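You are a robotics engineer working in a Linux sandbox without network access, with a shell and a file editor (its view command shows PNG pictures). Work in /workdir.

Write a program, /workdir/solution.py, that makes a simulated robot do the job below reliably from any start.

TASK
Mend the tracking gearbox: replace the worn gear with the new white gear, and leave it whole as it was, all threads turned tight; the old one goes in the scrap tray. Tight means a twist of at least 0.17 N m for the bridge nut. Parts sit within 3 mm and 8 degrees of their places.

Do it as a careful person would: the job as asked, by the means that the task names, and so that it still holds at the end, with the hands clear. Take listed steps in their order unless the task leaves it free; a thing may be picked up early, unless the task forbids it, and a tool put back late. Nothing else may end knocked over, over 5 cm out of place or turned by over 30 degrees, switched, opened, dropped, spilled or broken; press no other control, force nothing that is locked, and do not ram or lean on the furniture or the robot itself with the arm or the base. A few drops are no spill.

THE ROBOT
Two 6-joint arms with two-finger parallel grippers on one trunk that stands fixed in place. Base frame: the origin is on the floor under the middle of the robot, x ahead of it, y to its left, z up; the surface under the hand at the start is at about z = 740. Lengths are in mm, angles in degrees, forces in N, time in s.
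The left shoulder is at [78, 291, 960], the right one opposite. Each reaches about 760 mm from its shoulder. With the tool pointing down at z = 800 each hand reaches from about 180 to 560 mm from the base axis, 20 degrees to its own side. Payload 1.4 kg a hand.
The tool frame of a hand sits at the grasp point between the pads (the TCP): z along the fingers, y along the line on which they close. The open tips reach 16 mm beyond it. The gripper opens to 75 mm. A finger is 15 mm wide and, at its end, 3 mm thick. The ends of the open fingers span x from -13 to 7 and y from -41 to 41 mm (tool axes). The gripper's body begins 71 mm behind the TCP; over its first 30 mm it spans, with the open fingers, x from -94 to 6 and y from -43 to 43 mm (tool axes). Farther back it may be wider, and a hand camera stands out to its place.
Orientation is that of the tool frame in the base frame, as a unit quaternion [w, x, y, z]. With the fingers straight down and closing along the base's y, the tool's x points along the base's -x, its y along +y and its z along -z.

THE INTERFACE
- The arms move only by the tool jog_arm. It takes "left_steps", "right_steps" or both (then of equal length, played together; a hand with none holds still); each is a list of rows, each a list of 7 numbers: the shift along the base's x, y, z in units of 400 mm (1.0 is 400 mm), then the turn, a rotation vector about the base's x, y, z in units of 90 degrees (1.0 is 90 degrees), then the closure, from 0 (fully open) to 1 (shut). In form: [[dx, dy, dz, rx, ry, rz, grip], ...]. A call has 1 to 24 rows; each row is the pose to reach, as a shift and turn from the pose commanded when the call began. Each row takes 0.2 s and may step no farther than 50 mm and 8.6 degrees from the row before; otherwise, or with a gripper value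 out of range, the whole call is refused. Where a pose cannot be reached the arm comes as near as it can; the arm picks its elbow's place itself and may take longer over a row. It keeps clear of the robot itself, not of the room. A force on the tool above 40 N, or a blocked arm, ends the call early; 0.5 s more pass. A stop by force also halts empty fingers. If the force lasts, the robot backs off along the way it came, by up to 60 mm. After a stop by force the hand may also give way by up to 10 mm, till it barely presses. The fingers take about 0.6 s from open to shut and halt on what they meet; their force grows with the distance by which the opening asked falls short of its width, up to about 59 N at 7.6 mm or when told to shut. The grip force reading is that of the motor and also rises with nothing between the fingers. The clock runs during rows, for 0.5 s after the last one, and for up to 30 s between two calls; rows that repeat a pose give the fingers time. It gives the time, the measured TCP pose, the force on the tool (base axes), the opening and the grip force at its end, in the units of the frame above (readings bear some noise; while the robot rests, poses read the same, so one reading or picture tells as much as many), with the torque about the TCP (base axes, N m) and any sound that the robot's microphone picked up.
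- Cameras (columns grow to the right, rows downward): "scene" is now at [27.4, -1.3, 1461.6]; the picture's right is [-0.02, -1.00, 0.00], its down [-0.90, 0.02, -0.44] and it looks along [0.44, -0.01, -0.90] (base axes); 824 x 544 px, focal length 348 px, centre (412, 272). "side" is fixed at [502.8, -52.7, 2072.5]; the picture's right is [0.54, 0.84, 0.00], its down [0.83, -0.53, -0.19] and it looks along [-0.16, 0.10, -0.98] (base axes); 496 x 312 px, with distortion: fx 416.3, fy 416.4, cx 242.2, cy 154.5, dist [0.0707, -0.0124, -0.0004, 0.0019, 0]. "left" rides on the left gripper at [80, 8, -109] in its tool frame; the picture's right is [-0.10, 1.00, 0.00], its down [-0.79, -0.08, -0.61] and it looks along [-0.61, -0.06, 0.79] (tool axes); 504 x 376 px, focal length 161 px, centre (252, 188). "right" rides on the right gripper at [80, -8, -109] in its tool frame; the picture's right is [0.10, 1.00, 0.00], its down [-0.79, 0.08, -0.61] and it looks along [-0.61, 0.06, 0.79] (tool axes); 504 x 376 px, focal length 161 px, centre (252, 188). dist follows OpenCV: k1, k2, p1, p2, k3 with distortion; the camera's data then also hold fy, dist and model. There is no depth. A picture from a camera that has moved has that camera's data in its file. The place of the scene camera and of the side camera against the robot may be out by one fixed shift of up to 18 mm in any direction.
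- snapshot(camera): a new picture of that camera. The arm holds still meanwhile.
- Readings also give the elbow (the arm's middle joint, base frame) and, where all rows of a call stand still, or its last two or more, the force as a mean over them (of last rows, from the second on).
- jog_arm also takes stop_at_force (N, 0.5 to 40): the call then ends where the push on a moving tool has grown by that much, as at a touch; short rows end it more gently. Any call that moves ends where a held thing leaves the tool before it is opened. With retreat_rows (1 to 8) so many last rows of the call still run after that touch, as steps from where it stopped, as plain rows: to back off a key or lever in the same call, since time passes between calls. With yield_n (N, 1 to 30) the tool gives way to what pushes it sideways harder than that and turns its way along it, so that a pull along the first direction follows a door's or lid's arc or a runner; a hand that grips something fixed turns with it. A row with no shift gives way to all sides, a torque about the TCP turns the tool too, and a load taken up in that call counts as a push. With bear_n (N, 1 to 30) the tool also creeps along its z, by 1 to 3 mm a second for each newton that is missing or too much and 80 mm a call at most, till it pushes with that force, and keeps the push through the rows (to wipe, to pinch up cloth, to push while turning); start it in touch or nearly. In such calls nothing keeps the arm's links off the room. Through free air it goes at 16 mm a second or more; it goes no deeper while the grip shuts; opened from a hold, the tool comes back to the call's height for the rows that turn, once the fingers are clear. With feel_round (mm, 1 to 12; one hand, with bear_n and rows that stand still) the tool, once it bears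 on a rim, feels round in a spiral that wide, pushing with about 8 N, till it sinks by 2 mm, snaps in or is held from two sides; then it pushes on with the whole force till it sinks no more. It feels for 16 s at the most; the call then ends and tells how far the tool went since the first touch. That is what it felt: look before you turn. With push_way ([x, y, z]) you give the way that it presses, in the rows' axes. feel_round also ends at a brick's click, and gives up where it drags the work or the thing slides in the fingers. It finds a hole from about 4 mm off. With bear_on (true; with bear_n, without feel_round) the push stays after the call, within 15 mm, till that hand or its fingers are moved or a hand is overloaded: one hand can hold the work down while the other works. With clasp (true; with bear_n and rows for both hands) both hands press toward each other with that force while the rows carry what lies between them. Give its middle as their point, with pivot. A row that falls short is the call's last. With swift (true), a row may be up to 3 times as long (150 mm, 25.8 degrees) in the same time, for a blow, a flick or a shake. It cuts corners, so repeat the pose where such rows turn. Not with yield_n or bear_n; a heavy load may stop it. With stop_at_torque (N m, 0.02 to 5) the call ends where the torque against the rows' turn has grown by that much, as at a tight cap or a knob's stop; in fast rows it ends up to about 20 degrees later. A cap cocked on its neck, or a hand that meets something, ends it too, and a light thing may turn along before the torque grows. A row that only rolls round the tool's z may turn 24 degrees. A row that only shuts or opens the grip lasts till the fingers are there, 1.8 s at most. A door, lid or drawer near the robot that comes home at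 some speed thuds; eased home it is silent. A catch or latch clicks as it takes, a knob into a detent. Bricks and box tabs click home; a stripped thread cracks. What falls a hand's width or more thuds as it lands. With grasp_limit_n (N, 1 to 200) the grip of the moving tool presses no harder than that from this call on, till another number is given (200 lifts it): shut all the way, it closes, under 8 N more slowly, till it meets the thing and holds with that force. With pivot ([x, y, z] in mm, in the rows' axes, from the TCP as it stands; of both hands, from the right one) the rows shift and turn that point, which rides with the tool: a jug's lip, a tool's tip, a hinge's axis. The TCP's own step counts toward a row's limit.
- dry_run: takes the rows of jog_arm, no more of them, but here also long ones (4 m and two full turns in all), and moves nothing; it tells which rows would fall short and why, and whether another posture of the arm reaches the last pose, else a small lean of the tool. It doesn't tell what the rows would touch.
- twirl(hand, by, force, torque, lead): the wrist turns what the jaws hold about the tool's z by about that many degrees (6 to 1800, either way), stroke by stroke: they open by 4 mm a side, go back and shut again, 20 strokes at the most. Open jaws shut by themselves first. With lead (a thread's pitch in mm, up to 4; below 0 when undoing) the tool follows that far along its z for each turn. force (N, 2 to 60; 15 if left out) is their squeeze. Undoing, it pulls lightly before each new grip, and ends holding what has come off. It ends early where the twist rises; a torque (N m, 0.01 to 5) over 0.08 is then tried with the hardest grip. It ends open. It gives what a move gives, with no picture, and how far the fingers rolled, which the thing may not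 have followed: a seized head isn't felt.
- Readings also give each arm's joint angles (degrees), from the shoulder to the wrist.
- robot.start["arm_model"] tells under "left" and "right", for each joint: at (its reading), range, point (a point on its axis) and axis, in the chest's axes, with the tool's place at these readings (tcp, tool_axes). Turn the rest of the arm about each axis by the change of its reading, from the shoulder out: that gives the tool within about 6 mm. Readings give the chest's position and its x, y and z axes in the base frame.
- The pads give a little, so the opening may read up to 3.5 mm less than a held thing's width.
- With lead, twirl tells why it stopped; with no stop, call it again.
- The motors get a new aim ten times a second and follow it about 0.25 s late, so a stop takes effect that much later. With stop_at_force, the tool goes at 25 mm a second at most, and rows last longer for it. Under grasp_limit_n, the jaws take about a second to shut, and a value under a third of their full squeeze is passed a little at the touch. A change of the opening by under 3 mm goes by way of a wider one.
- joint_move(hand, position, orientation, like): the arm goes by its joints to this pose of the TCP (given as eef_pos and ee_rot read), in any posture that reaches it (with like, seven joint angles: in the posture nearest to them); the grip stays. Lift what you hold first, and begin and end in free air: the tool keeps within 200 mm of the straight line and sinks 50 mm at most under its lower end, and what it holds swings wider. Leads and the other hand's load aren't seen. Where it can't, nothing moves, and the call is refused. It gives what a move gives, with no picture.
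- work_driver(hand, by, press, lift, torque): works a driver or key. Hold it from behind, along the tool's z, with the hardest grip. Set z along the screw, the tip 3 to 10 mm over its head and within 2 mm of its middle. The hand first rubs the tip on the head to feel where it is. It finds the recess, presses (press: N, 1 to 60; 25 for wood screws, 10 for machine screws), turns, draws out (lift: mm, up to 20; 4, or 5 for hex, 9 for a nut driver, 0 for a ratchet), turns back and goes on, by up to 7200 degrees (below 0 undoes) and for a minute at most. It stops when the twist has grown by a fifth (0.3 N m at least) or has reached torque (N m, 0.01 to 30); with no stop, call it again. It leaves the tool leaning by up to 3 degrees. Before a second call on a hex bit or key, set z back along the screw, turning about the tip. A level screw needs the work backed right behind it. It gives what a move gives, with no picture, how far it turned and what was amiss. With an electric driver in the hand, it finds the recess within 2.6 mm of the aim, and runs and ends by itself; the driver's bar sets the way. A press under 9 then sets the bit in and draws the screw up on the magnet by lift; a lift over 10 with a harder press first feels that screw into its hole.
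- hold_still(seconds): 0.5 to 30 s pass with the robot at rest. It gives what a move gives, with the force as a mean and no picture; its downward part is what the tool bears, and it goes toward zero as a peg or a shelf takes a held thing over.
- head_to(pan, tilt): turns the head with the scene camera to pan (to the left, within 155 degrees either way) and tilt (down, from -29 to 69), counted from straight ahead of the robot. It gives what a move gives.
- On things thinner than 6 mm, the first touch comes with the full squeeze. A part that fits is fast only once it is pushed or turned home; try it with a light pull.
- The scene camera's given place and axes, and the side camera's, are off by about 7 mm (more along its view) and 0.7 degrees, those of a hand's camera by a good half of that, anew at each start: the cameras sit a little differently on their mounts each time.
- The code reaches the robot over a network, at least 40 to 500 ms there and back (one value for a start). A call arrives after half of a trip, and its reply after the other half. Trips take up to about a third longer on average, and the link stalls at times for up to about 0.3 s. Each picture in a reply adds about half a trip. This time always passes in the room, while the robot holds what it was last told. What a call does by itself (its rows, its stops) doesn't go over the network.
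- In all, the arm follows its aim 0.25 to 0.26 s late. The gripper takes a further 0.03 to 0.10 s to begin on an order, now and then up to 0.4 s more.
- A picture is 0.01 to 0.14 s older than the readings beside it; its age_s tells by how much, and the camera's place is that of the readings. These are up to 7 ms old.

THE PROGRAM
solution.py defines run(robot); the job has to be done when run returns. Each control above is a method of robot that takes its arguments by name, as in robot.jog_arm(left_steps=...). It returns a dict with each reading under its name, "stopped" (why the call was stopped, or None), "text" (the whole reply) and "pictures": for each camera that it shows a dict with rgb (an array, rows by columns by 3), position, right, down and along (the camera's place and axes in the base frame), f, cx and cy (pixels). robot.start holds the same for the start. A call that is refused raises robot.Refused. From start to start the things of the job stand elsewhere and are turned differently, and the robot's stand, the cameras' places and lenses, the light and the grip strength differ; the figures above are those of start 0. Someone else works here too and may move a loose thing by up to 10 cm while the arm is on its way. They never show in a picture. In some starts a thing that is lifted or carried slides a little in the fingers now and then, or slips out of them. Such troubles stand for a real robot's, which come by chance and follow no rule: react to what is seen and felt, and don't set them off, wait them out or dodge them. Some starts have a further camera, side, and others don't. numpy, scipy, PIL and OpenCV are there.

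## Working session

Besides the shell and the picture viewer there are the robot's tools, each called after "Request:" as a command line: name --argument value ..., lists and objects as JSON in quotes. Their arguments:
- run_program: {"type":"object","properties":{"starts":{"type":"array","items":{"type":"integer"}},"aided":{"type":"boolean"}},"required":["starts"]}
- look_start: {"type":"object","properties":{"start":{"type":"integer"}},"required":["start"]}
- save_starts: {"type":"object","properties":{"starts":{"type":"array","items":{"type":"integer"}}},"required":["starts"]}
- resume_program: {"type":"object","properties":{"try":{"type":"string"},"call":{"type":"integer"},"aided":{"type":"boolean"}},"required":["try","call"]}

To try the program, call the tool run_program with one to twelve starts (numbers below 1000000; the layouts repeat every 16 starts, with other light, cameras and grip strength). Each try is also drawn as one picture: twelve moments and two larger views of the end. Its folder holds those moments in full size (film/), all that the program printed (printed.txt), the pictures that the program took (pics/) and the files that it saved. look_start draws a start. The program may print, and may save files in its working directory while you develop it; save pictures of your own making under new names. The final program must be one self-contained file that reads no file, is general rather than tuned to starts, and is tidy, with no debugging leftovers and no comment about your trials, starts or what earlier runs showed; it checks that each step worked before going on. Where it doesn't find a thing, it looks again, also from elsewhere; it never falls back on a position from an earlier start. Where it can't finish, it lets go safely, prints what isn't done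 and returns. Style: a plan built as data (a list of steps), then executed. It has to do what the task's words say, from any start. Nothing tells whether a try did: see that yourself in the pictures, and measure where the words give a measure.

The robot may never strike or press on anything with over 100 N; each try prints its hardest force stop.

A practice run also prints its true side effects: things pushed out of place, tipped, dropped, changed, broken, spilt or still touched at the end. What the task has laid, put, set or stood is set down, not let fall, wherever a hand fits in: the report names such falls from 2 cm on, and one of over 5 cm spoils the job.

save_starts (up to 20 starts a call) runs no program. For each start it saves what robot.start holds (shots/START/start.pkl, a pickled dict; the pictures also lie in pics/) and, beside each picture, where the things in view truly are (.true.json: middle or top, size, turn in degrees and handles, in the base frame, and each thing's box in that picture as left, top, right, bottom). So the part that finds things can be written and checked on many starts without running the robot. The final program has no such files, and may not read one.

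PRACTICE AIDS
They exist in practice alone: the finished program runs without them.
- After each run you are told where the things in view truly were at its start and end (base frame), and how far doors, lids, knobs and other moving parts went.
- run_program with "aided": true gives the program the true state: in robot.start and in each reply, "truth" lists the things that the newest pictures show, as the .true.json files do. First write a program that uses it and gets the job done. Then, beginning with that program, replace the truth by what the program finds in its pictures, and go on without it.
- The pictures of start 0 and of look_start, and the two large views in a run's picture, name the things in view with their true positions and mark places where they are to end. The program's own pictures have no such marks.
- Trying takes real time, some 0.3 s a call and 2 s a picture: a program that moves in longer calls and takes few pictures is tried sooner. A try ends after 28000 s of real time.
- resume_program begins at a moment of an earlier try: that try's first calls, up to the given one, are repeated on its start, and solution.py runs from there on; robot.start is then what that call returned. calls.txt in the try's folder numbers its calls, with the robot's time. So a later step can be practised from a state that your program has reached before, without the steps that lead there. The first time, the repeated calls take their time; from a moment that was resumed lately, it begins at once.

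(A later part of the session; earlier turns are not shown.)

```bash
cd /workdir; sed -n 1040,1560p solution.py
```

```text
        """The direction from the shoulder to a place, in degrees."""
        return np.degrees(np.arctan2(*(place[:3, 3] - self.chain.points[0])[1::-1]))

    def reach(self, place):
        """The level distance from the shoulder to a place."""
        return np.linalg.norm((place[:3, 3] - self.chain.points[0])[:2])

    def picture(self):
        view = View(self.robot.snapshot(camera=self.side)["pictures"][self.side])
        view.hide(hand_hulls(self.gap), inverse(self.mount))
        return view


# ---------------------------------------------------------------- knowing what is where

class Bench:
    """What is known of the things on the board."""

    def __init__(self, robot):
        self.robot = robot
        self.hands = [Hand(robot, side) for side in ("left", "right")]
        self.table = 740.0
        self.board = self.gearbox = None
        self.scene_error = None  # takes the scene camera's given pose to its true one
        self.seated = {name: 0.0 for name in KINDS if name not in ("white gear", "tray")}  # height over the seat
        self.lying = {}          # poses of the loose things
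        self.hints = {}          # places at which to seek a thing that is lost
        self.kept = {}           # spots kept free for parts that are still to be laid down
        self.hand = None         # the working hand, which alone is out over the board
        self.held = None         # name of the part in that hand
        self.hold = None         # its pose in the tool's frame
        self.taken = None        # the same as expected from gripping it
        self.grip = None         # the grip last tried
        self.snags = Counter()   # how often each grip has failed in the present step
        self.trued = set()       # the hands whose cameras have been measured

    def seat(self, name, height=0.0):
        return self.gearbox @ shift(*KINDS[name].seat) @ shift(z=height)

    def place(self, name):
        """Where a thing is; None if that is not known."""
        if name in self.seated:
            return self.seat(name, np.clip(self.seated[name], 0, KINDS[name].lands or None))
        return self.hand.tool @ self.hold if name == self.held else self.lying.get(name)

    def forget(self, name):
        if self.place(name) is not None:
            self.hints[name] = [self.place(name)]
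        self.seated.pop(name, None)
        self.lying.pop(name, None)
        if self.held == name:
            self.held = None

    def assembly(self, without=()):
        """The chassis with the parts that sit on it; the gears, having play, do not lend their edges."""
        solids = CHASSIS + RESTS
        for name in sorted(set(self.seated) - set(without)):
            part = offset_solids(KINDS[name].solids, (inverse(self.gearbox) @ self.place(name))[:3, 3])
            solids = solids + [s._replace(edges=None) if "gear" in name else s for s in part]
        return solids

    def loose(self, without=()):
        return [(place, KINDS[name].solids) for name, place in self.lying.items() if name not in without]

    def obstacles(self, without=()):
        return [(self.gearbox, self.assembly(without))] + self.loose(without)

    def in_tray(self, place):
        return "tray" in self.lying and np.abs((inverse(self.lying["tray"]) @ place)[:2, 3]).max() < 30

    def supports(self, name):
        """All that a thing could lie on."""
        return self.obstacles([name] if name != "tray" else KINDS) + [(self.board, [BOARD, TABLE])]

    def gap_round(self, name, place):
        """How far a thing at this pose is from touching anything; below 0 where it would be inside something."""
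        return clearance(apply(place, skin(KINDS[name].solids)), self.supports(name))

    def rested(self, name, place):
        """The pose close to this one in which a thing lies flat or on its side, on even ground; or None."""
        solids, axis = KINDS[name].solids, place[:3, 2]
        middle = middle_of(place, solids)
        rest = aligned(place, axis * ((0, 0, 1) if abs(axis[2]) > 0.7 else (1, 1, 0)), middle)
        drops = [drop_from(middle + (x, y, 10), self.supports(name)) for x in (-6, 6) for y in (-6, 6)]
        if max(drops) < min(drops) + 1:
            rest[2, 3] += middle[2] + 10 - min(drops) - lowest(rest, solids)
            if apart(rest, place, solids) < 12 and self.gap_round(name, shift(z=1.5) @ rest) > -1:
                return rest
        return None

    @property
    def safe_height(self):
        """The height at which the tool, with whatever hangs from it, passes over everything."""
        hanging = self.hand.tool[2, 3] - lowest(self.place(self.held), KINDS[self.held].solids) if self.held else 0
        return self.board[2, 3] + STUD_TOP + max(50, hanging + 22)

    def room_for(self, hand, target):
        """How freely an arm takes a pose and the one at the safe height over it, in degrees to its nearest limit."""
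        room, above = hand.room_at(target), shift(z=max(self.safe_height - target[2, 3], 0)) @ target
        return min(room, hand.room_at(above) + 3) if room > 0 else room

    def unsettle(self, mm=0.6, degrees=0.25):
        """The gearbox stands loose, so each touch may have moved it a little."""
        for hand in self.hands:
            hand.truing.unsettle(mm, degrees)


class Watcher(Bench):
    """Keeps that knowledge true with the hand cameras."""

    def look(self, at_gearbox=False):
        """Takes a hand picture; trues the arm on the gearbox and checks the held part in it."""
        view = self.hand.picture()
        if self.held:
            self.check_hold(view)
        if not self.true_up(view, 0.42 if at_gearbox else 0.6) and at_gearbox:
            self.unsettle(4, 1.5)
            if not self.true_up(view, 0.5, wide=True):
                raise Trouble("the gearbox is not where it was")
        return view

    def true_up(self, view, least_share, wide=False):
        """Fits the gearbox to the view, which tells where the working hand truly is."""
        hand = self.hand
        camera = hand.camera
        back = inverse(camera)
        others = [(back @ place, solids) for place, solids in self.loose()]
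        if self.held:
            others.append((inverse(hand.mount) @ self.hold, KINDS[self.held].solids))
        guess, solids, centre = back @ self.gearbox, self.assembly(), inverse(hand.mount)[:3, 3]
        doubt = turned(4 * hand.truing.covariance(hand.joints, hand.play) + spread(1.5, 0.5), back[:3, :3])
        start = view.search(guess, solids) if wide else None
        fit = view.fit(guess, solids, others, centre, doubt, (8, 6, 4, 3, 2.5) if wide else (5, 3, 2.5), start)
        if fit.matched < 60 or fit.share < least_share:
            return False
        seen = self.gearbox @ inverse(fit.frame) @ inverse(hand.mount)
        noise = np.linalg.inv(fit.information / 1.2 ** 2 + np.linalg.inv(spread(100, 30)))
        hand.truing.learn(hand.joints, hand.play, seen, turned(noise, camera[:3, :3]) + spread(0.1, 0.05))
        return True

    def screens(self, camera, name):
        """All that could hide a thing, in the camera's frame."""
        bodies = self.obstacles([name])
        if self.held not in (None, name):
            bodies.append((self.place(self.held), KINDS[self.held].solids))
        return [(inverse(camera) @ place, solids) for place, solids in bodies]

    def is_hidden(self, view, name):
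        camera = self.hand.camera
        edges = view.visible_edges(inverse(camera) @ self.place(name), KINDS[name].solids, self.screens(camera, name))
        return len(edges[0]) < 18

    def fit_part(self, view, camera, name, guess, doubt, reaches=(5, 3, 2.5), least=12):
        """Fits a part near a guessed pose, whose doubt is given in the world's axes.

        Gives its pose and the share of its edges that were found there, or 0 for fewer than least points.
        """
        back, solids, others = inverse(camera), KINDS[name].solids, self.screens(camera, name)
        frame = back @ guess
        fit = view.fit(frame, solids, others, middle_of(frame, solids), turned(doubt, back[:3, :3]), reaches)
        return camera @ fit.frame, fit.share * (fit.matched >= least)

    def has_between_fingers(self, name):
        width = self.grip.width(KINDS[name])
        return abs(self.hand.gap - width) < 3 + 0.05 * width

    def check_grip(self, name):
        if not self.has_between_fingers(name):
            self.forget(name)
            raise Trouble(f"the {name} is not between the fingers")

    def check_hold(self, view):
        """Measures how the held part sits between the fingers, where it may also have slid."""
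        hand = self.hand
        self.check_grip(self.held)
        guess = hand.tool @ self.taken
        (place, share), (slid, slid_share) = (
            self.fit_part(view, hand.camera, self.held, guess, turned(doubt, hand.tool[:3, :3]), reaches, least)
            for doubt, reaches, least in ((spread((1.5, 0.25, 0.5), (0.3, 0.6, 0.4)), (5, 3, 2.5), 12),
                                          (spread((6, 0.25, 4), (0.3, 8, 0.4)), (10, 7, 5, 3, 2.5), 25)))
        if slid_share > max(0.65, share + 0.25):
            self.hold = self.taken = inverse(hand.tool) @ slid
        elif share > 0.5:
            self.hold = inverse(hand.tool) @ place

    def fit_on_pin(self, view, name, expected):
        return self.fit_part(view, self.hand.camera, name, self.seat(name, expected), spread((0.4, 0.4, 4), 0.3))

    def height_on_pin(self, view, name, expected, least_share=0.55):
        """How high over its seat a hand picture shows a part; None if it does not show there clearly enough."""
        place, share = self.fit_on_pin(view, name, expected)
        return place[2, 3] - self.seat(name)[2, 3] if share > least_share else None

    def fit_lying(self, view, camera, name, guess, mm=6):
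        """Fits a loose thing near a guess that is good to about so many mm; the plate is tried both ways round."""
        rest = self.rested(name, guess)
        doubt = spread((mm, mm, 3), (12, 12, 8)) if rest is None else spread((mm, mm, 0.7), (0.4, 0.4, 8))
        place, share = self.fit_part(view, camera, name, guess if rest is None else rest, doubt, (7, 5, 3, 2.5))
        if name == "plate":
            other_way = self.fit_part(view, camera, name, place @ pose(turn(np.pi * UP)), doubt)
            if other_way[1] > share + 0.03:
                return other_way
        return place, share

    def confirm(self, view, camera, name, guess, mm=6):
        """Takes a loose thing's pose from the view if the thing shows near the guess."""
        place, share = self.fit_lying(view, camera, name, guess, mm)
        found = share > (0.52 if KINDS[name].solids[0].round else 0.8)
        if found:
            self.lying[name] = place
        return found

    def watch(self, name, view, mm=6):
        """Checks in a hand picture that a loose thing lies where it did; gives by how many mm it is off."""
        before = self.lying[name]
        if not self.confirm(view, self.hand.camera, name, before, mm):
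            self.forget(name)
            raise Trouble(f"the {name} is not where it was")
        return apart(self.lying[name], before, KINDS[name].solids)


class Seeker(Watcher):
    """Finds the things at the start, and again when they have been moved or have fallen."""
    LOOKOUTS = [(x, y) for y in (-190, 190, -60, 60) for x in (-70, 100)]
    HEIGHTS = np.array([8.0, 27.0, 45.0, 85.0])  # flat on the board, on edge, on the chassis, on top of the gearbox

    def sightings(self, view, camera, name, centre=None, span=400):
        """Level poses, at the centre's height, where a view has a thing's colour in about its shape."""
        centre = apply(self.board, (BOARD.x, 0, 0)) if centre is None else centre
        return colour_peaks(view, camera, KINDS[name].solids, centre, span, self.obstacles([name]), self.board)

    def rest(self, hand):
        """Brings a hand back beside the board."""
        height = hand.tool[2, 3] if self.board is None else self.safe_height
        hand.travel(pose(pointing_down(0, 10), (240, 305 * hand.sign, self.table + 240)), height)
        if self.hand is hand and not self.held:
            self.hand = None

    def scene(self):
        return View(self.robot.snapshot(camera="scene")["pictures"]["scene"])

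    def survey(self):
        """With both hands out of the way, finds the gearbox, the tray and the new gear."""
        for hand in self.hands:
            self.rest(hand)
        self.gearbox = np.eye(4)
        for head in (None, (0, 54), (15, 60), (-15, 60)):
            if head:
                self.robot.head_to(pan=head[0], tilt=head[1])
            view = self.scene()
            fit = find_gearbox(view, self.assembly(), self.table)
            if fit:
                break
        else:
            raise Trouble("the gearbox was not found")
        self.board = self.gearbox = level(view.given @ fit.frame)
        self.scene_error = self.gearbox @ inverse(view.given @ fit.frame)
        for hand in self.hands:
            hand.truing.centre = self.gearbox[:3, 3]
        camera = self.scene_error @ view.given
        for name in ("tray", "white gear"):
            self.hints[name] = self.sightings(view, camera, name)
            if not any(self.confirm(view, camera, name, guess) for guess in self.hints[name]):
                self.locate(name)

    def review(self):
        """The scene camera finds the gearbox anew and gives hints for the things that are lost."""
        view = self.scene()
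        camera = self.scene_error @ view.given
        guess, solids = inverse(camera) @ self.gearbox, self.assembly()
        doubt = turned(spread((40, 40, 0.5), (0.2, 0.2, 15)), guess[:3, :3])
        others = [(inverse(camera) @ place, body) for place, body in self.loose()]
        fit = max((view.fit(guess, solids, others, guess[:3, 3], doubt, (5, 4, 3, 2.5, 2), start)
                   for start in (guess, view.search(guess, solids, 60, range(-16, 17, 4), (1,)))),
                  key=lambda fit: fit.matched)
        if fit.share > 0.55:
            if np.linalg.norm(difference(camera @ fit.frame, self.gearbox) * (1, 1, 0, 0, 0, POSTS[0])) > 15:
                self.gearbox = level(camera @ fit.frame)
                self.unsettle(4, 1.5)
            else:
                camera = self.gearbox @ inverse(fit.frame)
        for name in KINDS:
            if self.place(name) is None:
                self.hints[name] = self.hints.get(name, [])[:1] + self.sightings(view, camera, name)

    def hover(self, target):
        """Takes the working hand to a pose, or as near to it as the arm goes freely and clear of everything."""
        hand = self.hand
        for _ in range(40):
            outward = target[:2, 3] - hand.chain.points[0, :2]
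            points = apply(target, hand_points(hand.OPEN))
            if clearance(points, self.obstacles()) < (45 if self.held else 15):
                target[2, 3] += 10
            elif points[:, 0].min() < BODY_FRONT or clearance(points, [(self.board, BEHIND_BOARD)]) < 15:
                target[0, 3] += 10 * np.sign(self.board[0, 3] - target[0, 3])
            elif self.room_for(hand, target) < 10:
                target[:2, 3] += 0.06 * outward * (330 / np.linalg.norm(outward) - 1)
            else:
                break
        if not self.held:
            hand.closure = 0.0
        hand.travel(target, self.safe_height)

    def call_up(self, hand):
        """Makes this the working hand; the first time, it learns its camera and its arm."""
        if self.hand not in (None, hand):
            self.rest(self.hand)
        self.hand = hand
        if hand.side in self.trued:
            return
        seen = 0
        for ahead, aside, yaw, lean in ((-10, 50, -10, 12), (-30, 40, -55, 25), (-20, 80, 25, 20)):
            self.hover(pose(pointing_down(yaw * hand.sign, lean), apply(self.gearbox, (ahead, aside * hand.sign, 150))))
            view = hand.picture()
            if not seen:
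                hand.mount = find_mount([view], [hand.gap], hand.mount)[0]
            seen += self.true_up(view, 0.55, wide=True)
        if seen < 2:
            raise Trouble(f"the {hand.side} hand's camera did not find the gearbox")
        self.trued.add(hand.side)

    def peer_at(self, point, distance, aside=0):
        """Takes a picture of a point with the handier hand, its fingers pointing there from that far off."""
        place = shift(*point)
        if not self.held:
            self.call_up(min(self.hands, key=lambda hand: abs(hand.reach(place) - 350) - 60 * (hand is self.hand)))
        hand = self.hand
        targets = [pose(pointing_down(hand.bearing(place), lean) @ turn(-np.radians(aside) * UP), point)
                   @ shift(z=-distance) for lean in range(10, 35, 4)]
        self.hover(next((target for target in targets if self.room_for(hand, target) > 10), targets[-1]))
        return self.look()

    def has_free_pin(self, name):
        return KINDS[name].seat not in [None] + [KINDS[other].seat for other in self.seated]

    def hunt(self, view, name, centre, span):
        """The likeliest pose of a thing in a hand picture, whichever way up it lies, after its score (2 is perfect).

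        Its own pin counts as likelier than other places, and a pose askew as less likely.
        """
        camera, solids, known = self.hand.camera, KINDS[name].solids, self.obstacles([name])
        heights, options = self.board[2, 3] + self.HEIGHTS, [(0.0, None)]
        if self.has_free_pin(name):
            place, share = self.fit_on_pin(view, name, KINDS[name].lands / 2)
            options.append((Patch(view, camera, solids, place, known).score(place) + share + 0.2, place))
        for height in heights - self.HEIGHTS[0] if name == "plate" else centre[2:]:
            for guess in self.sightings(view, camera, name, np.r_[centre[:2], height], span):
                patch = Patch(view, camera, solids, guess, known)
                for start in patch.likeliest(heights) if solids[0].round else [guess]:
                    for near in (start, self.fit_part(view, camera, name, start, spread(12, 15), (8, 5, 3, 2.5))[0]):
                        place, share = self.fit_lying(view, camera, name, near)
                        if abs(self.gap_round(name, place)) < 6:
                            askew = self.rested(name, place) is None
                            options.append((patch.score(place) + share - 0.15 * askew, place))
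        return max(options, key=lambda option: option[0])

    def enter(self, name, place):
        """Notes a thing's pose, as sitting on its pin where it does."""
        kind = KINDS[name]
        if self.has_free_pin(name):
            height = place[2, 3] - self.seat(name)[2, 3]
            in_line = apart(place, self.seat(name, height), kind.solids) < 3.5
            if in_line and place[2, 3] < self.board[2, 3] + kind.pin - 2:
                self.seated[name] = height if height > kind.lands + 2.5 else np.clip(height - 0.3, 0, kind.lands)
                return
        self.lying[name] = place

    def seek_at(self, name, point):
        """Looks for a thing from above a point of the board, then from close by till it is clear or two looks agree."""
        solids, leads = KINDS[name].solids, []
        for close, aside in ((False, 0), (True, 0), (True, 70), (True, -70)):
            view = self.peer_at(point, 45 if close else 150, aside)
            score, place = self.hunt(view, name, point, 70 if close else 400)
            if score > 1:
                agreeing = [earlier for earlier, lead in leads if apart(place, lead, solids) < 6]
                if close and (score > 1.55 or score + sum(agreeing) > 2.2):
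                    return self.enter(name, place)
                leads.append((score, place))
                point = np.r_[place[:2, 3], lowest(place, solids)]
            elif close and not leads:
                return

    def locate(self, name):
        """Where a thing is; if that is not known, it is sought at the likely places, then all over the board."""
        for place in self.hints.get(name, []) + [self.board @ shift(x, y) for x, y in self.LOOKOUTS]:
            if self.place(name) is None:
                self.seek_at(name, np.r_[place[:2, 3], self.board[2, 3]])
        if self.place(name) is None:
            raise Trouble(f"the {name} was not found")
        return self.place(name)


# ---------------------------------------------------------------- choosing grips and spots

SLACK = 14.0  # how much wider than a part the fingers open round it
LEANS = (10, 18, 2, 26, -6, 34, 42)
ALL_LEANS = range(-175, 181, 5)


class Grip(namedtuple("Grip", "hand lean side", defaults=[None])):
    """A way to hold a part.

    lean: of the tool against the part's axis, about the closing line; side: the
    tool's yaw against a long part's. Both are in degrees, as are all yaws.
    """

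    @property
    def on_rim(self):
        return abs(self.lean) > 50

    def width(self, kind):
        return 2 * kind.solids[0].a - 1 if self.on_rim else kind.width

    def pose(self, place, kind, yaw):
        """The tool's pose for holding the part at a place; the yaw counts only for a round part."""
        closing = -np.sign(self.side) * place[:3, 0] if self.side else pointing_down(yaw, 0)[:, 1]
        axis, across = place[:3, 2], np.cross(closing, place[:3, 2])
        across /= np.linalg.norm(across)
        rotation = np.c_[across, np.cross(axis, across), axis] @ pointing_down(0, self.lean)
        if not self.on_rim:
            tips = apply(place, (0, 0, kind.tips + 5 * abs(np.sin(np.radians(self.lean)))))
            return pose(rotation, tips - rotation @ (1 - abs(self.lean) / 12, 0, TIP))
        target = pose(rotation, middle_of(place, kind.solids) - rotation @ (-1, 0, 10))
        tips = apply(target, [(-8, 0, TIP), (7, 0, TIP)])[:, 2].min()
        return shift(z=max(0, lowest(place, kind.solids) + 1 - tips)) @ target

    def yaws(self, place):
        """The tool's yaws worth trying at a place, each with its cost."""
        if self.side:
            return [(0, 0)]
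        if abs(place[2, 2]) < 0.7:
            return [(0, np.degrees(np.arctan2(place[1, 2], place[0, 2])) + half) for half in (0, 180)]
        return [(0.06 * abs(aside), self.hand.bearing(place) + aside) for aside in sorted(range(-96, 97, 16), key=abs)]


# How a nut is turned: the grip and the tool's yaws at the ends and the middle of a stroke.
Swing = namedtuple("Swing", "grip low middle high")


class Planner(Seeker):
    """Chooses hands, grips and spots on the board by reach and by clearance."""

    def awkwardness(self, name, grip, place, yaw):
        """The cost of holding a part so; infinite where the arm or the room forbids it."""
        hand, target = grip.hand, grip.pose(place, KINDS[name], yaw)
        room = self.room_for(hand, target) if target[2, 2] < -0.55 else 0
        if room <= 6:
            return np.inf
        shape = hand_points(grip.width(KINDS[name]) + SLACK)
        points = apply(target, shape)
        gap = clearance(points, self.obstacles([name]) + [(self.board, BEHIND_BOARD)])
        over_board = clearance(points - 8 * np.outer(shape[:, 2] < -50, UP), [(self.board, [BOARD, TABLE])])
        near_body = points[:, 0].min() < BODY_FRONT
        if gap < 2 or over_board < -3.5 or near_body and hand.meets_body(target):
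            return np.inf
        return max(0, 22 - room) + 3 * max(0, 7 - gap) + 4 * near_body + 0.02 * hand.reach(place)

    def rate(self, name, grip, place):
        """The least cost of a grip on a part at the place, and the tool's yaw that gives it."""
        best = (np.inf, 0.0)
        for cost, yaw in grip.yaws(place):
            if cost + 0.02 * grip.hand.reach(place) < best[0]:
                best = min(best, (cost + self.awkwardness(name, grip, place, yaw), yaw))
        return best

    def yaw_for(self, name, grip, place):
        cost, yaw = self.rate(name, grip, place)
        if cost == np.inf:
            raise Trouble(f"the {grip.hand.side} hand cannot hold the {name} there")
        return yaw

    def choose_grips(self, name, places, count=1, leans=LEANS):
        """The best grips that serve at all of the part's places, each with its cost."""
        found = []
        for lean in leans:
            for hand in self.hands:
                for side in (None,) if KINDS[name].solids[0].round else (-90, 90):
                    grip = Grip(hand, lean, side)
                    cost = 0.5 * abs(lean - LEANS[0]) + 3 * (hand is not self.hand) + 8 * self.snags[grip]
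                    limit = found[-1][0] if len(found) == count else np.inf
                    for place in places:
                        cost += self.rate(name, grip, place)[0] if cost < limit else 0
                    if cost < limit:
                        found = sorted(found + [(cost, grip)], key=lambda item: item[0])[:count]
        return found

    def choose_swing(self, name):
        """The swing that turns a nut through the longest stroke."""
        options, place = [], self.seat(name, THREAD)
        for hand in self.hands:
            bearing = hand.bearing(place)
            for lean in (8, 16, 24, 32):
                grip = Grip(hand, lean)

                def fits(aside):
                    return hand.room_at(grip.pose(shift(z=10) @ place, KINDS[name], bearing + aside)) > 10
                left, right = (next((aside - 10 for aside in range(0, 101, 10) if not fits(way * aside)), 100)
                               for way in (1, -1))
                swing = Swing(grip, bearing - right, bearing + (left - right) / 2, bearing + left)
                if left + right >= 70 and self.awkwardness(name, grip, place, swing.middle) < np.inf:
                    options.append((2 * lean - left - right + 0.1 * hand.reach(place), swing))
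        if not options:
            raise Trouble(f"no hand can turn the {name}")
        return min(options, key=lambda option: option[0])[1]

    def free_spots(self, name):
        """Places on the board where the part would lie clear of everything and of the spots kept for others."""
        solids, others, spots = KINDS[name].solids, self.obstacles([name]), []
        others += [(spot, KINDS[other].solids) for other, spot in self.kept.items() if other != name]
        shape = np.vstack([footprint(solids, 14) * (1, 1, 0) + height * UP for height in (5, 26)])
        for yaw in (0,) if solids[0].round else (0, -90, 90):
            for x in np.arange(BOARD.x - BOARD.a + 25, 100, 12):
                for y in np.arange(-280, 281, 20):
                    spot = self.board @ pose(turn(np.radians(yaw) * UP), (x, y, 0))
                    points = apply(spot, shape)
                    if inside(BOARD, self.board, points).min() > 6 and clearance(points, others) > 16:
                        spots.append(spot)
        return spots

    def choose_move(self, name, source, held_by=None, goal=None):
        """A grip for the part at its source (unless it is held) and a free spot that this grip serves too.
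```

```bash
cd /workdir; sed -n 1560,2060p solution.py
```

```text
        """A grip for the part at its source (unless it is held) and a free spot that this grip serves too.

        With a goal, some grip must lead on from the spot to there.
        """
        spots, best = self.free_spots(name), (np.inf, None, None)
        for cost, grip in [(0, held_by)] if held_by else self.choose_grips(name, [source], 6):
            detours = [0.03 * np.linalg.norm(difference(spot, source if goal is None else goal) * (1, 1, 0, 0, 0, 60))
                       + 0.06 * max(0, abs(grip.hand.reach(spot) - 340) - 60) for spot in spots]
            for k in np.argsort(detours)[:40]:
                total = 2 * cost + detours[k]
                total += self.rate(name, grip, spots[k])[0] if total + 7 < best[0] else np.inf
                if total < best[0] and (goal is None or self.choose_grips(name, [spots[k], goal])):
                    best = (total, grip, spots[k])
        return best[1:] if best[1] else self.choose_turn(name, source, held_by, spots)

    def keep_spot(self, name):
        """Keeps a spot free for a part of the gearbox."""
        self.kept[name] = self.choose_move(name, self.seat(name))[1]

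    def turning_frame(self, name, hand, spots):
        """A spot, turned to a yaw, at which the hand can lean far both ways; or None."""
        best = (np.inf, None)
        for spot in sorted(spots, key=lambda spot: abs(hand.reach(spot) - 310))[:120:2]:
            for yaw in hand.bearing(spot) + np.array([-80, 80, -70, 70, -90, 90]):
                cost = self.awkwardness(name, Grip(hand, -40), spot, yaw)
                cost += self.awkwardness(name, Grip(hand, 45), spot, yaw) if cost < best[0] else 0
                if cost < best[0]:
                    best = (cost, pose(turn(np.radians(yaw) * UP), spot[:3, 3]))
            if best[0] < 25:
                break
        return best[1]

    def choose_turn(self, name, source, held_by, spots):
        """For a round part that no ordinary grip stands up: another grip, and the most upright pose to lay it in."""
        solids = KINDS[name].solids
        grips = [held_by] if held_by else [grip for _, grip in self.choose_grips(name, [source], 40, ALL_LEANS)]
        hands = {grip.hand for grip in grips if solids[0].round}
        frames = {hand: self.turning_frame(name, hand, spots) for hand in hands}
        options = product((0, 90, 180), (0, -5, 5, -10, 10, -15), (1, -1), grips)
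        for rest, off, sign, grip in sorted(options, key=lambda option: self.snags[option[-1]]):
            frame = frames.get(grip.hand)
            if frame is not None:
                place = frame @ pose(turn((0, sign * np.radians(rest + off), 0)))
                place[2, 3] += frame[2, 3] - lowest(place, solids)
                if self.awkwardness(name, grip, place, np.degrees(heading(frame))) < np.inf:
                    return grip, place
        if not held_by:
            self.forget(name)
        raise Trouble(f"the {name} cannot be moved to a free spot")


# ---------------------------------------------------------------- moving the parts

class Mover(Planner):
    """Picks parts up, sets them down and slides them onto their pins."""
    LIGHT, HEAVY = 4.5, 7.5  # N: the pull that a free part needs at most, and one that begins to lift the gearbox

    def holding_at(self, place, yaw):
        """The tool's pose that brings the held part to the place; a round part is spun to suit the yaw."""
        target, kind, axis = place @ inverse(self.hold), KINDS[self.held], place[:3, 2]
        if kind.solids[0].round:
            closing, wanted = target[:3, 1], self.grip.pose(place, kind, yaw)[:3, 1]
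            spin = np.arctan2(axis @ np.cross(closing, wanted), closing @ wanted)
            target = twist(np.r_[0, 0, 0, spin * axis], place[:3, 3]) @ target
        return target

    def height_over(self, place):
        """How high the held part's foot is over a place."""
        return self.place(self.held)[2, 3] - place[2, 3]

    def reach_for(self, name, grip, yaw):
        """Brings the open fingers round a part, looking on the way."""
        hand, kind, self.grip = grip.hand, KINDS[name], grip
        lever = kind.solids[0].b
        self.call_up(hand)
        hand.closure = 1 - (grip.width(kind) + SLACK) / hand.OPEN
        hand.travel(shift(z=36) @ grip.pose(self.place(name), kind, yaw), self.safe_height)
        for stage in range(4):
            view = self.look(name in self.seated)
            if name in self.lying and not self.is_hidden(view, name) and self.watch(name, view, 2 if stage else 6) > 15:
                raise Trouble(f"the {name} has been moved")
            target = grip.pose(self.place(name), kind, yaw)
            if not stage:
                hand.glide(target, 9)
            elif hand.miss(target, lever) < 1 + 0.6 * stage:
                return
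            hand.home_in(target, lever, 1.2)
        raise Trouble(f"the fingers do not get round the {name}")

    def take_hold(self, name, grip):
        """Notes that the shut fingers hold a part, which they have centred and squared."""
        self.check_grip(name)
        hold = inverse(self.hand.tool) @ self.place(name)
        hold[1, 3] = 0
        for axis in (2, 1) if grip.side else (2,):
            hold = moved(hold, np.r_[0, 0, 0, np.cross(hold[:3, axis], hold[:3, axis] * (1, 0, 1))])
        self.forget(name)
        self.held, self.hold, self.taken = name, hold, hold

    def grope(self, target, radius, phase):
        """Circles the held part round the target in a widening spiral, rocking it a little about its pin."""
        centre = (target @ self.hold)[:3, 3]
        rock = 0.3 / POSTS[0] if self.grip.side else 0.02
        radii, angles = np.r_[np.linspace(0.5, radius, 22), 0, 0], phase + np.arange(24) * 2 * np.pi / 7.3
        steps = radii[:, None] * np.c_[np.cos(angles), np.sin(angles), np.zeros((24, 3)), rock * np.sin(1.45 * angles)]
        self.hand.follow(self.hand.path(twist(step, centre) @ target for step in steps), touching=True)

    def slide(self, stages, most_lead=0):
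        """Slides the held part straight along its pin, groping lightly where it sticks.

        Each stage is a height over the seat and how near it must come; tells whether it got through all.
        A stretched arm trails far on its way up, so while the load stays light it is led on by up to most_lead.
        """
        hand, name, lead = self.hand, self.held, 0
        seated = shift(z=-self.height_over(self.seat(name))) @ hand.tool
        for height, slack in stages:
            gropes = 0
            while True:
                aim = shift(z=height + lead) @ seated
                hand.glide(aim, 4, touching=True)
                self.unsettle()
                self.check_grip(name)
                short = height - self.height_over(self.seat(name))
                if abs(short) < slack and hand.load < self.HEAVY:
                    break
                if short > 0 and hand.load < self.LIGHT and lead < most_lead:
                    lead += 4
                elif gropes < 2:
                    self.grope(shift(z=2.5 * np.sign(short) - short) @ aim, 2 + gropes, 2.4 * gropes)
                    gropes += 1
                else:
                    return False
        return True

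    def draw_off(self):
        """Draws the held part up off its pin; one that sticks is eased back and left there."""
        name, kind, start = self.held, KINDS[self.held], self.hand.tool
        foot, clear = self.height_over(self.seat(name)), kind.pin - kind.seat[2] + 9
        heights = np.linspace(foot, clear, int(abs(clear - foot) / 20) + 2)[1:]
        if not self.slide([(height, 6) for height in heights], 12):
            self.hand.glide(start, 4, touching=True)
            self.forget(name)
            raise Trouble(f"the {name} sticks on its pin")

    def lift(self):
        """Lifts the held part straight up, clear of everything."""
        self.hand.rise(self.safe_height, 6)
        self.look()

    def pick(self, name, grip):
        seated = name in self.seated
        self.reach_for(name, grip, self.yaw_for(name, grip, self.place(name)))
        self.hand.follow([0.0])
        self.take_hold(name, grip)
        if seated:
            self.draw_off()
        self.lift()

    def let_go(self):
        """Opens the fingers and draws them up."""
        hand = self.hand
        hand.follow([hand.joints, min(hand.gap + SLACK, hand.OPEN)], touching=True)
        self.held = None
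        hand.rise(self.safe_height)

    def put_down(self, spot):
        """Sets the held part down on the spot, lets go, and checks that it lies there."""
        hand, name = self.hand, self.held
        yaw = self.yaw_for(name, self.grip, spot)
        hand.travel(self.holding_at(shift(z=30) @ spot, yaw), self.safe_height)
        self.look()
        hand.glide(self.holding_at(shift(z=-2.5) @ spot, yaw), 6, touching=True)
        self.check_grip(name)
        if self.height_over(spot) > 9:
            raise Trouble(f"something is in the way of the {name}")
        self.lying[name] = shift(z=-self.height_over(spot)) @ self.place(name)
        self.kept.pop(name, None)
        self.let_go()
        self.watch(name, self.look())

    def park(self):
        """Lays the held part on a free spot of the board."""
        self.put_down(self.choose_move(self.held, level(self.place(self.held)), self.grip)[1])

    def relay(self, name, goal=None):
        """Moves a part to a free spot; one that was turned up on the way has to be looked at afresh."""
        source = self.place(name)
        grip, spot = self.choose_move(name, source, goal=goal)
        self.pick(name, grip)
        self.put_down(spot)
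        if tilt(source) > np.radians(45):
            self.forget(name)

    def fetch(self, name, goal):
        """Picks a part up so that it can go to the goal; one that lies askew or awkwardly is laid elsewhere first."""
        for _ in range(5):
            place = self.locate(name)
            grips = self.choose_grips(name, [place, goal]) if tilt(place) < np.radians(6) else []
            if grips:
                return self.pick(name, grips[0][1])
            self.relay(name, goal)
        raise Trouble(f"no hand can take the {name} to its place")

    def is_in_line(self):
        """Whether a fresh picture has the held part in line with its pin."""
        self.look(True)
        return np.linalg.norm(difference(self.place(self.held), self.seat(self.held))[:2]) < 3

    def lower_onto_pin(self):
        """Aims the held part over its pin and slides it down; each time it does not go on, aims a little aside.

        A nut that has skidded off beside its stud sinks nearly as deep as one on it, so it gets less slack.
        """
        hand, name, kind = self.hand, self.held, KINDS[self.held]
        yaw, top = self.yaw_for(name, self.grip, self.seat(name)), kind.pin - kind.seat[2]
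        depths = np.linspace(top - 7, kind.lands - 3, int((top - kind.lands) / 18) + 2)
        stages = [(top - 7, 3.5)] + [(height, 4.5 if kind.lands else 6) for height in depths[1:]]
        hand.travel(self.holding_at(self.seat(name, top + 20), yaw), self.safe_height)
        for attempt in range(6):
            aside = shift(*np.sqrt(max(attempt - 1, 0)) * np.array([np.cos(2.4 * attempt), np.sin(2.4 * attempt)]))
            for above, tolerance in ((9, 1.5), (3, 0.6)):
                self.look(True)
                hand.home_in(aside @ self.holding_at(self.seat(name, top + above), yaw), kind.solids[0].b, tolerance)
            if self.slide(stages) and self.is_in_line():
                return
            self.draw_off()
        raise Trouble(f"the {name} does not go onto its pin")


class Turner(Mover):
    """Turns the nuts, stroke by stroke. A falling yaw screws a nut down."""
    TIGHT = 0.17  # N m
    MARGINS = (0.13, 0.04)  # added to that for the thread's friction and the noise: in full, and at the least
    OFF_PLATE = 5.2  # the fingertips keep this high over the plate, as their rubbing would feel like a tight nut

    def tips_over_plate(self, name, tool):
        return apply(tool, (7, 0, TIP))[2] - self.seat(name)[2, 3]

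    def round_nut(self, name, height, yaw):
        """The tool's pose for turning a nut that stands at a height on its stud."""
        target = self.grip.pose(self.seat(name, np.clip(height, 0, THREAD)), KINDS[name], yaw)
        return shift(z=max(0, self.OFF_PLATE - self.tips_over_plate(name, target))) @ target

    def yaw_on(self, name):
        """The tool's yaw, counted without a break across the whole stroke."""
        bearing = self.hand.bearing(self.seat(name))
        return bearing + (np.degrees(heading(self.hand.tool)) - bearing + 180) % 360 - 180

    def circle(self, name, to, pitch=0.0, press=0.0):
        """A joint path round a nut from the present yaw to another, following a thread of that pitch."""
        now = self.yaw_on(name)
        return self.hand.paced(self.hand.path(
            shift(z=-press * (yaw != now)) @ self.round_nut(name, self.seated[name] + pitch * (yaw - now) / 360, yaw)
            for yaw in np.linspace(now, to, int(abs(to - now) / 10) + 2)))

    def swing_to(self, name, to):
        """Opens the fingers and takes them round the nut to a yaw; the picture checks the count of its turns."""
        hand = self.hand
        hand.follow([hand.joints, KINDS[name].width + SLACK] + self.circle(name, to), swift=True)
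        counted = np.clip(self.seated[name], 0, THREAD)
        seen = self.height_on_pin(self.look(True), name, counted, 0.7)
        if seen is not None and abs(seen - counted) > 2:
            self.seated[name] = np.clip(seen, 0, THREAD)

    def get_round(self, name):
        """Brings the open fingers round a nut; gives the swing that turns it."""
        self.call_up(self.choose_swing(name).grip.hand)
        swing = self.choose_swing(name)
        self.reach_for(name, swing.grip, swing.middle)
        return swing

    def stroke(self, name, to, press=0.0, **options):
        """Shuts the fingers on a nut and turns it to a yaw; tells whether nothing stopped it."""
        before, path = self.yaw_on(name), self.circle(name, to, PITCH, press)
        done = self.hand.follow([path[0], 0.0] + path[1:], touching=True, swift=True, **options)
        self.seated[name] += PITCH * (self.yaw_on(name) - before) / 360
        self.unsettle()
        self.check_grip(name)
        return done

    def comes_off(self, name):
        """Pulls lightly on the gripped nut and keeps it if it follows; else goes back down."""
        hand, before, height = self.hand, self.hand.tool, self.seated[name]
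        self.take_hold(name, self.grip)
        hand.glide(shift(z=11) @ before, 4, touching=True)
        if hand.tool[2, 3] - before[2, 3] < 5 and hand.load < self.HEAVY:
            self.grope(shift(z=12) @ before, 3, 0)
        if hand.tool[2, 3] - before[2, 3] < 3 or hand.load > self.HEAVY:
            hand.glide(before, 4, touching=True)
            self.held, self.seated[name] = None, height
        return self.held is not None

    def tighten(self, name, swing):
        """Turns a nut on in small steps; tells whether it came to resist hard enough.

        The first steps, with the fingers open, measure the joints' friction and set the hand's height. Where the
        twist stays level for some steps, the fingers are slipping on the nut, and the least margin has to do.
        """
        hand, frictions, torques = self.hand, [], [0.0] * 3
        yaw, last, step = min(swing.high, swing.middle + 70), max(swing.low, swing.middle - 70), 4

        def torque_at(yaw, touching):
            hand.follow(hand.path([self.round_nut(name, self.seated[name], yaw)]) * 6, touching)
            return hand.torque
        self.swing_to(name, yaw)
        hand.landings = 0
        for count in range(6):
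            yaw -= step
            frictions.append(torque_at(yaw, False))
            if count and abs(difference(self.round_nut(name, self.seated[name], yaw), hand.tool)[2]) < 1.8:
                break
        hand.follow([0.0])
        self.unsettle()
        while yaw - step >= last:
            yaw -= step
            torques.append(torque_at(yaw, True) - np.mean(frictions[-2:]))
            self.seated[name] -= PITCH * step / 360
            self.check_grip(name)
            if np.mean(torques[-2:]) > self.TIGHT + self.MARGINS[0] or min(torques[-4:]) > self.TIGHT + self.MARGINS[1]:
                return self.tips_over_plate(name, hand.tool) > 2
            step = 10 if torques[-1] < self.TIGHT / 2 else 4
        return False

    def goes_tight(self, name, swing):
        """Tightens a nut; if it resists sooner than the count of its turns says, it must do so in another grip too."""
        return self.tighten(name, swing) and (
            self.seated[name] < 0.15 * PITCH or self.tighten(name, swing._replace(high=swing.middle + 10)))


# ---------------------------------------------------------------- the steps of the plan

class Job(Turner):
    """Each step goes on from whatever state an earlier attempt has left, and checks its result."""
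    MOST_TURNS = THREAD / PITCH + 5

    def unscrew(self, name):
        """Undoes a nut and lifts it off its stud, in the same grip in which it comes free."""
        swing = self.get_round(name)
        self.swing_to(name, swing.high)
        for _ in range(int(self.MOST_TURNS * 360 / (swing.high - swing.low))):
            self.swing_to(name, swing.low)
            free_at = swing.low + 360 * (THREAD - self.seated[name]) / PITCH
            last = free_at < swing.low + 30
            self.stroke(name, min(swing.high, max(swing.middle, free_at + 55) if last else free_at - 20))
            if last and self.comes_off(name):
                self.draw_off()
                return self.lift()
        raise Trouble(f"the {name} does not come off")

    def take_off(self, name):
        """Lays a part of the gearbox flat on the board."""
        self.locate(name)
        if name in self.seated and KINDS[name].lands:
            self.unscrew(name)
        if name == self.held:
            self.park()
        for _ in range(5):
            place = self.locate(name)
            if tilt(place) < np.radians(6) and abs(place[2, 3] - self.board[2, 3]) < 3:
                return
            self.relay(name)
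        raise Trouble(f"the {name} does not come to lie flat on the board")

    def scrap(self, name):
        """Lays a part in the scrap tray."""
        def floor():
            return self.locate("tray") @ shift(z=TRAY[0].high)
        if name != self.held:
            if self.in_tray(self.locate(name)):
                return
            self.fetch(name, floor())
        hand = self.hand
        hand.travel(self.holding_at(shift(z=60) @ floor(), self.yaw_for(name, self.grip, floor())), self.safe_height)
        self.watch("tray", self.look())
        self.put_down(floor())
        if not self.in_tray(self.lying[name]):
            raise Trouble(f"the {name} does not lie in the tray")

    def check_scrap(self, name):
        """Sees that a part still lies in the scrap tray, and else lays it there again."""
        self.scrap(name)
        view = self.peer_at(self.lying[name][:3, 3], 100)
        self.watch("tray", view)
        self.watch(name, view)

    def fit_on(self, name):
        """Puts a part on its pin and lets it go there."""
        kind = KINDS[name]
        if self.held:
            self.park()
        self.locate(name)
        if self.seated.get(name, np.inf) <= kind.lands:
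            return
        self.fetch(name, self.seat(name))
        self.lower_onto_pin()
        self.seated[name] = kind.lands
        self.let_go()
        height = self.height_on_pin(self.look(True), name, kind.lands)
        if height is None:
            self.forget(name)
            raise Trouble(f"the {name} is not on its pin")
        if height > kind.lands + 2.5:
            self.seated[name] = height
            raise Trouble(f"the {name} has not gone home")

    def screw_down(self, name):
        """Runs a nut down its stud in long strokes, and turns it tight in small steps."""
        self.fit_on(name)
        swing = self.get_round(name)
        self.swing_to(name, swing.low)
        for _ in range(int(2 * self.MOST_TURNS * 360 / (swing.high - swing.low))):
            self.swing_to(name, swing.high)
            spare = 360 * (self.seated[name] / PITCH - 0.4)
            free = spare > 20 and self.stroke(name, max(swing.low, swing.high - spare), 3.0, stop_at_torque=0.6)
            if not free and self.goes_tight(name, swing):
                break
        else:
            raise Trouble(f"the {name} does not go tight")
        self.swing_to(name, swing.middle)
        self.let_go()
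        if self.seated[name] > 2:
            self.unscrew(name)
            raise Trouble(f"the {name} went on crooked")

    def withdraw(self):
        """Takes the working hand clear of the work; unless it holds a part, its fingers open first."""
        if self.hand:
            if not self.held:
                self.let_go()
            self.rest(self.hand)

    def recover(self):
        """After a step went wrong: frees the hand unless it holds a part, and looks at everything anew."""
        self.snags[self.grip] += 1
        if self.held:
            self.hand.follow([0.0])
            if not self.has_between_fingers(self.held):
                self.forget(self.held)
        self.withdraw()
        if self.board is not None:
            self.review()

    def carry_out(self, step, *things):
        """Tries a step a few times; gives what went wrong the last time, or None once it has worked."""
        self.snags.clear()
        for attempt in range(8):
            try:
                if attempt:
                    self.recover()
                step(self, *things)
                return None
            except (Trouble, self.robot.Refused, ValueError) as error:
                trouble = error
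        return trouble

    def give_up(self):
        """Sets down what the hand holds and takes it clear."""
        if self.held:
            self.park()
        self.withdraw()


PLAN = [
    ("find the gearbox", Job.survey),
    ("choose where to lay the plate", Job.keep_spot, "plate"),
    ("undo the right nut and lay it aside", Job.take_off, "right nut"),
    ("undo the left nut and lay it aside", Job.take_off, "left nut"),
    ("take the plate off", Job.take_off, "plate"),
    ("take the orange gear off", Job.take_off, "orange gear"),
    ("take the blue gear off", Job.take_off, "blue gear"),
    ("put the worn gear in the scrap tray", Job.scrap, "worn gear"),
    ("fit the white gear", Job.fit_on, "white gear"),
    ("put the blue gear back", Job.fit_on, "blue gear"),
    ("put the orange gear back", Job.fit_on, "orange gear"),
    ("put the plate back", Job.fit_on, "plate"),
    ("put the left nut on", Job.fit_on, "left nut"),
    ("screw the left nut tight", Job.screw_down, "left nut"),
    ("put the right nut on", Job.fit_on, "right nut"),
    ("screw the right nut tight", Job.screw_down, "right nut"),
    ("see that the worn gear is still in the tray", Job.check_scrap, "worn gear"),
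    ("take the hands clear", Job.withdraw),
]


def run(robot):
    job = Job(robot)
    for number, (words, *step) in enumerate(PLAN):
        trouble = job.carry_out(*step)
        if trouble:
            job.carry_out(Job.give_up)
            print(f"Could not {words}: {trouble}.")
            print("Not done: " + "; ".join(later[0] for later in PLAN[number:]) + ".")
            return
    print("The gearbox is mended.")
```

```bash
cd /workdir; cp -r dev/src dev/src_v8; cp solution.py dev/solution_v8.py; md5sum solution.py; grep -n "say(\|open(\|truth\|pickle" solution.py | head
```

```text
e5e61ac076735d9d9f6b18f10654885f  solution.py
```

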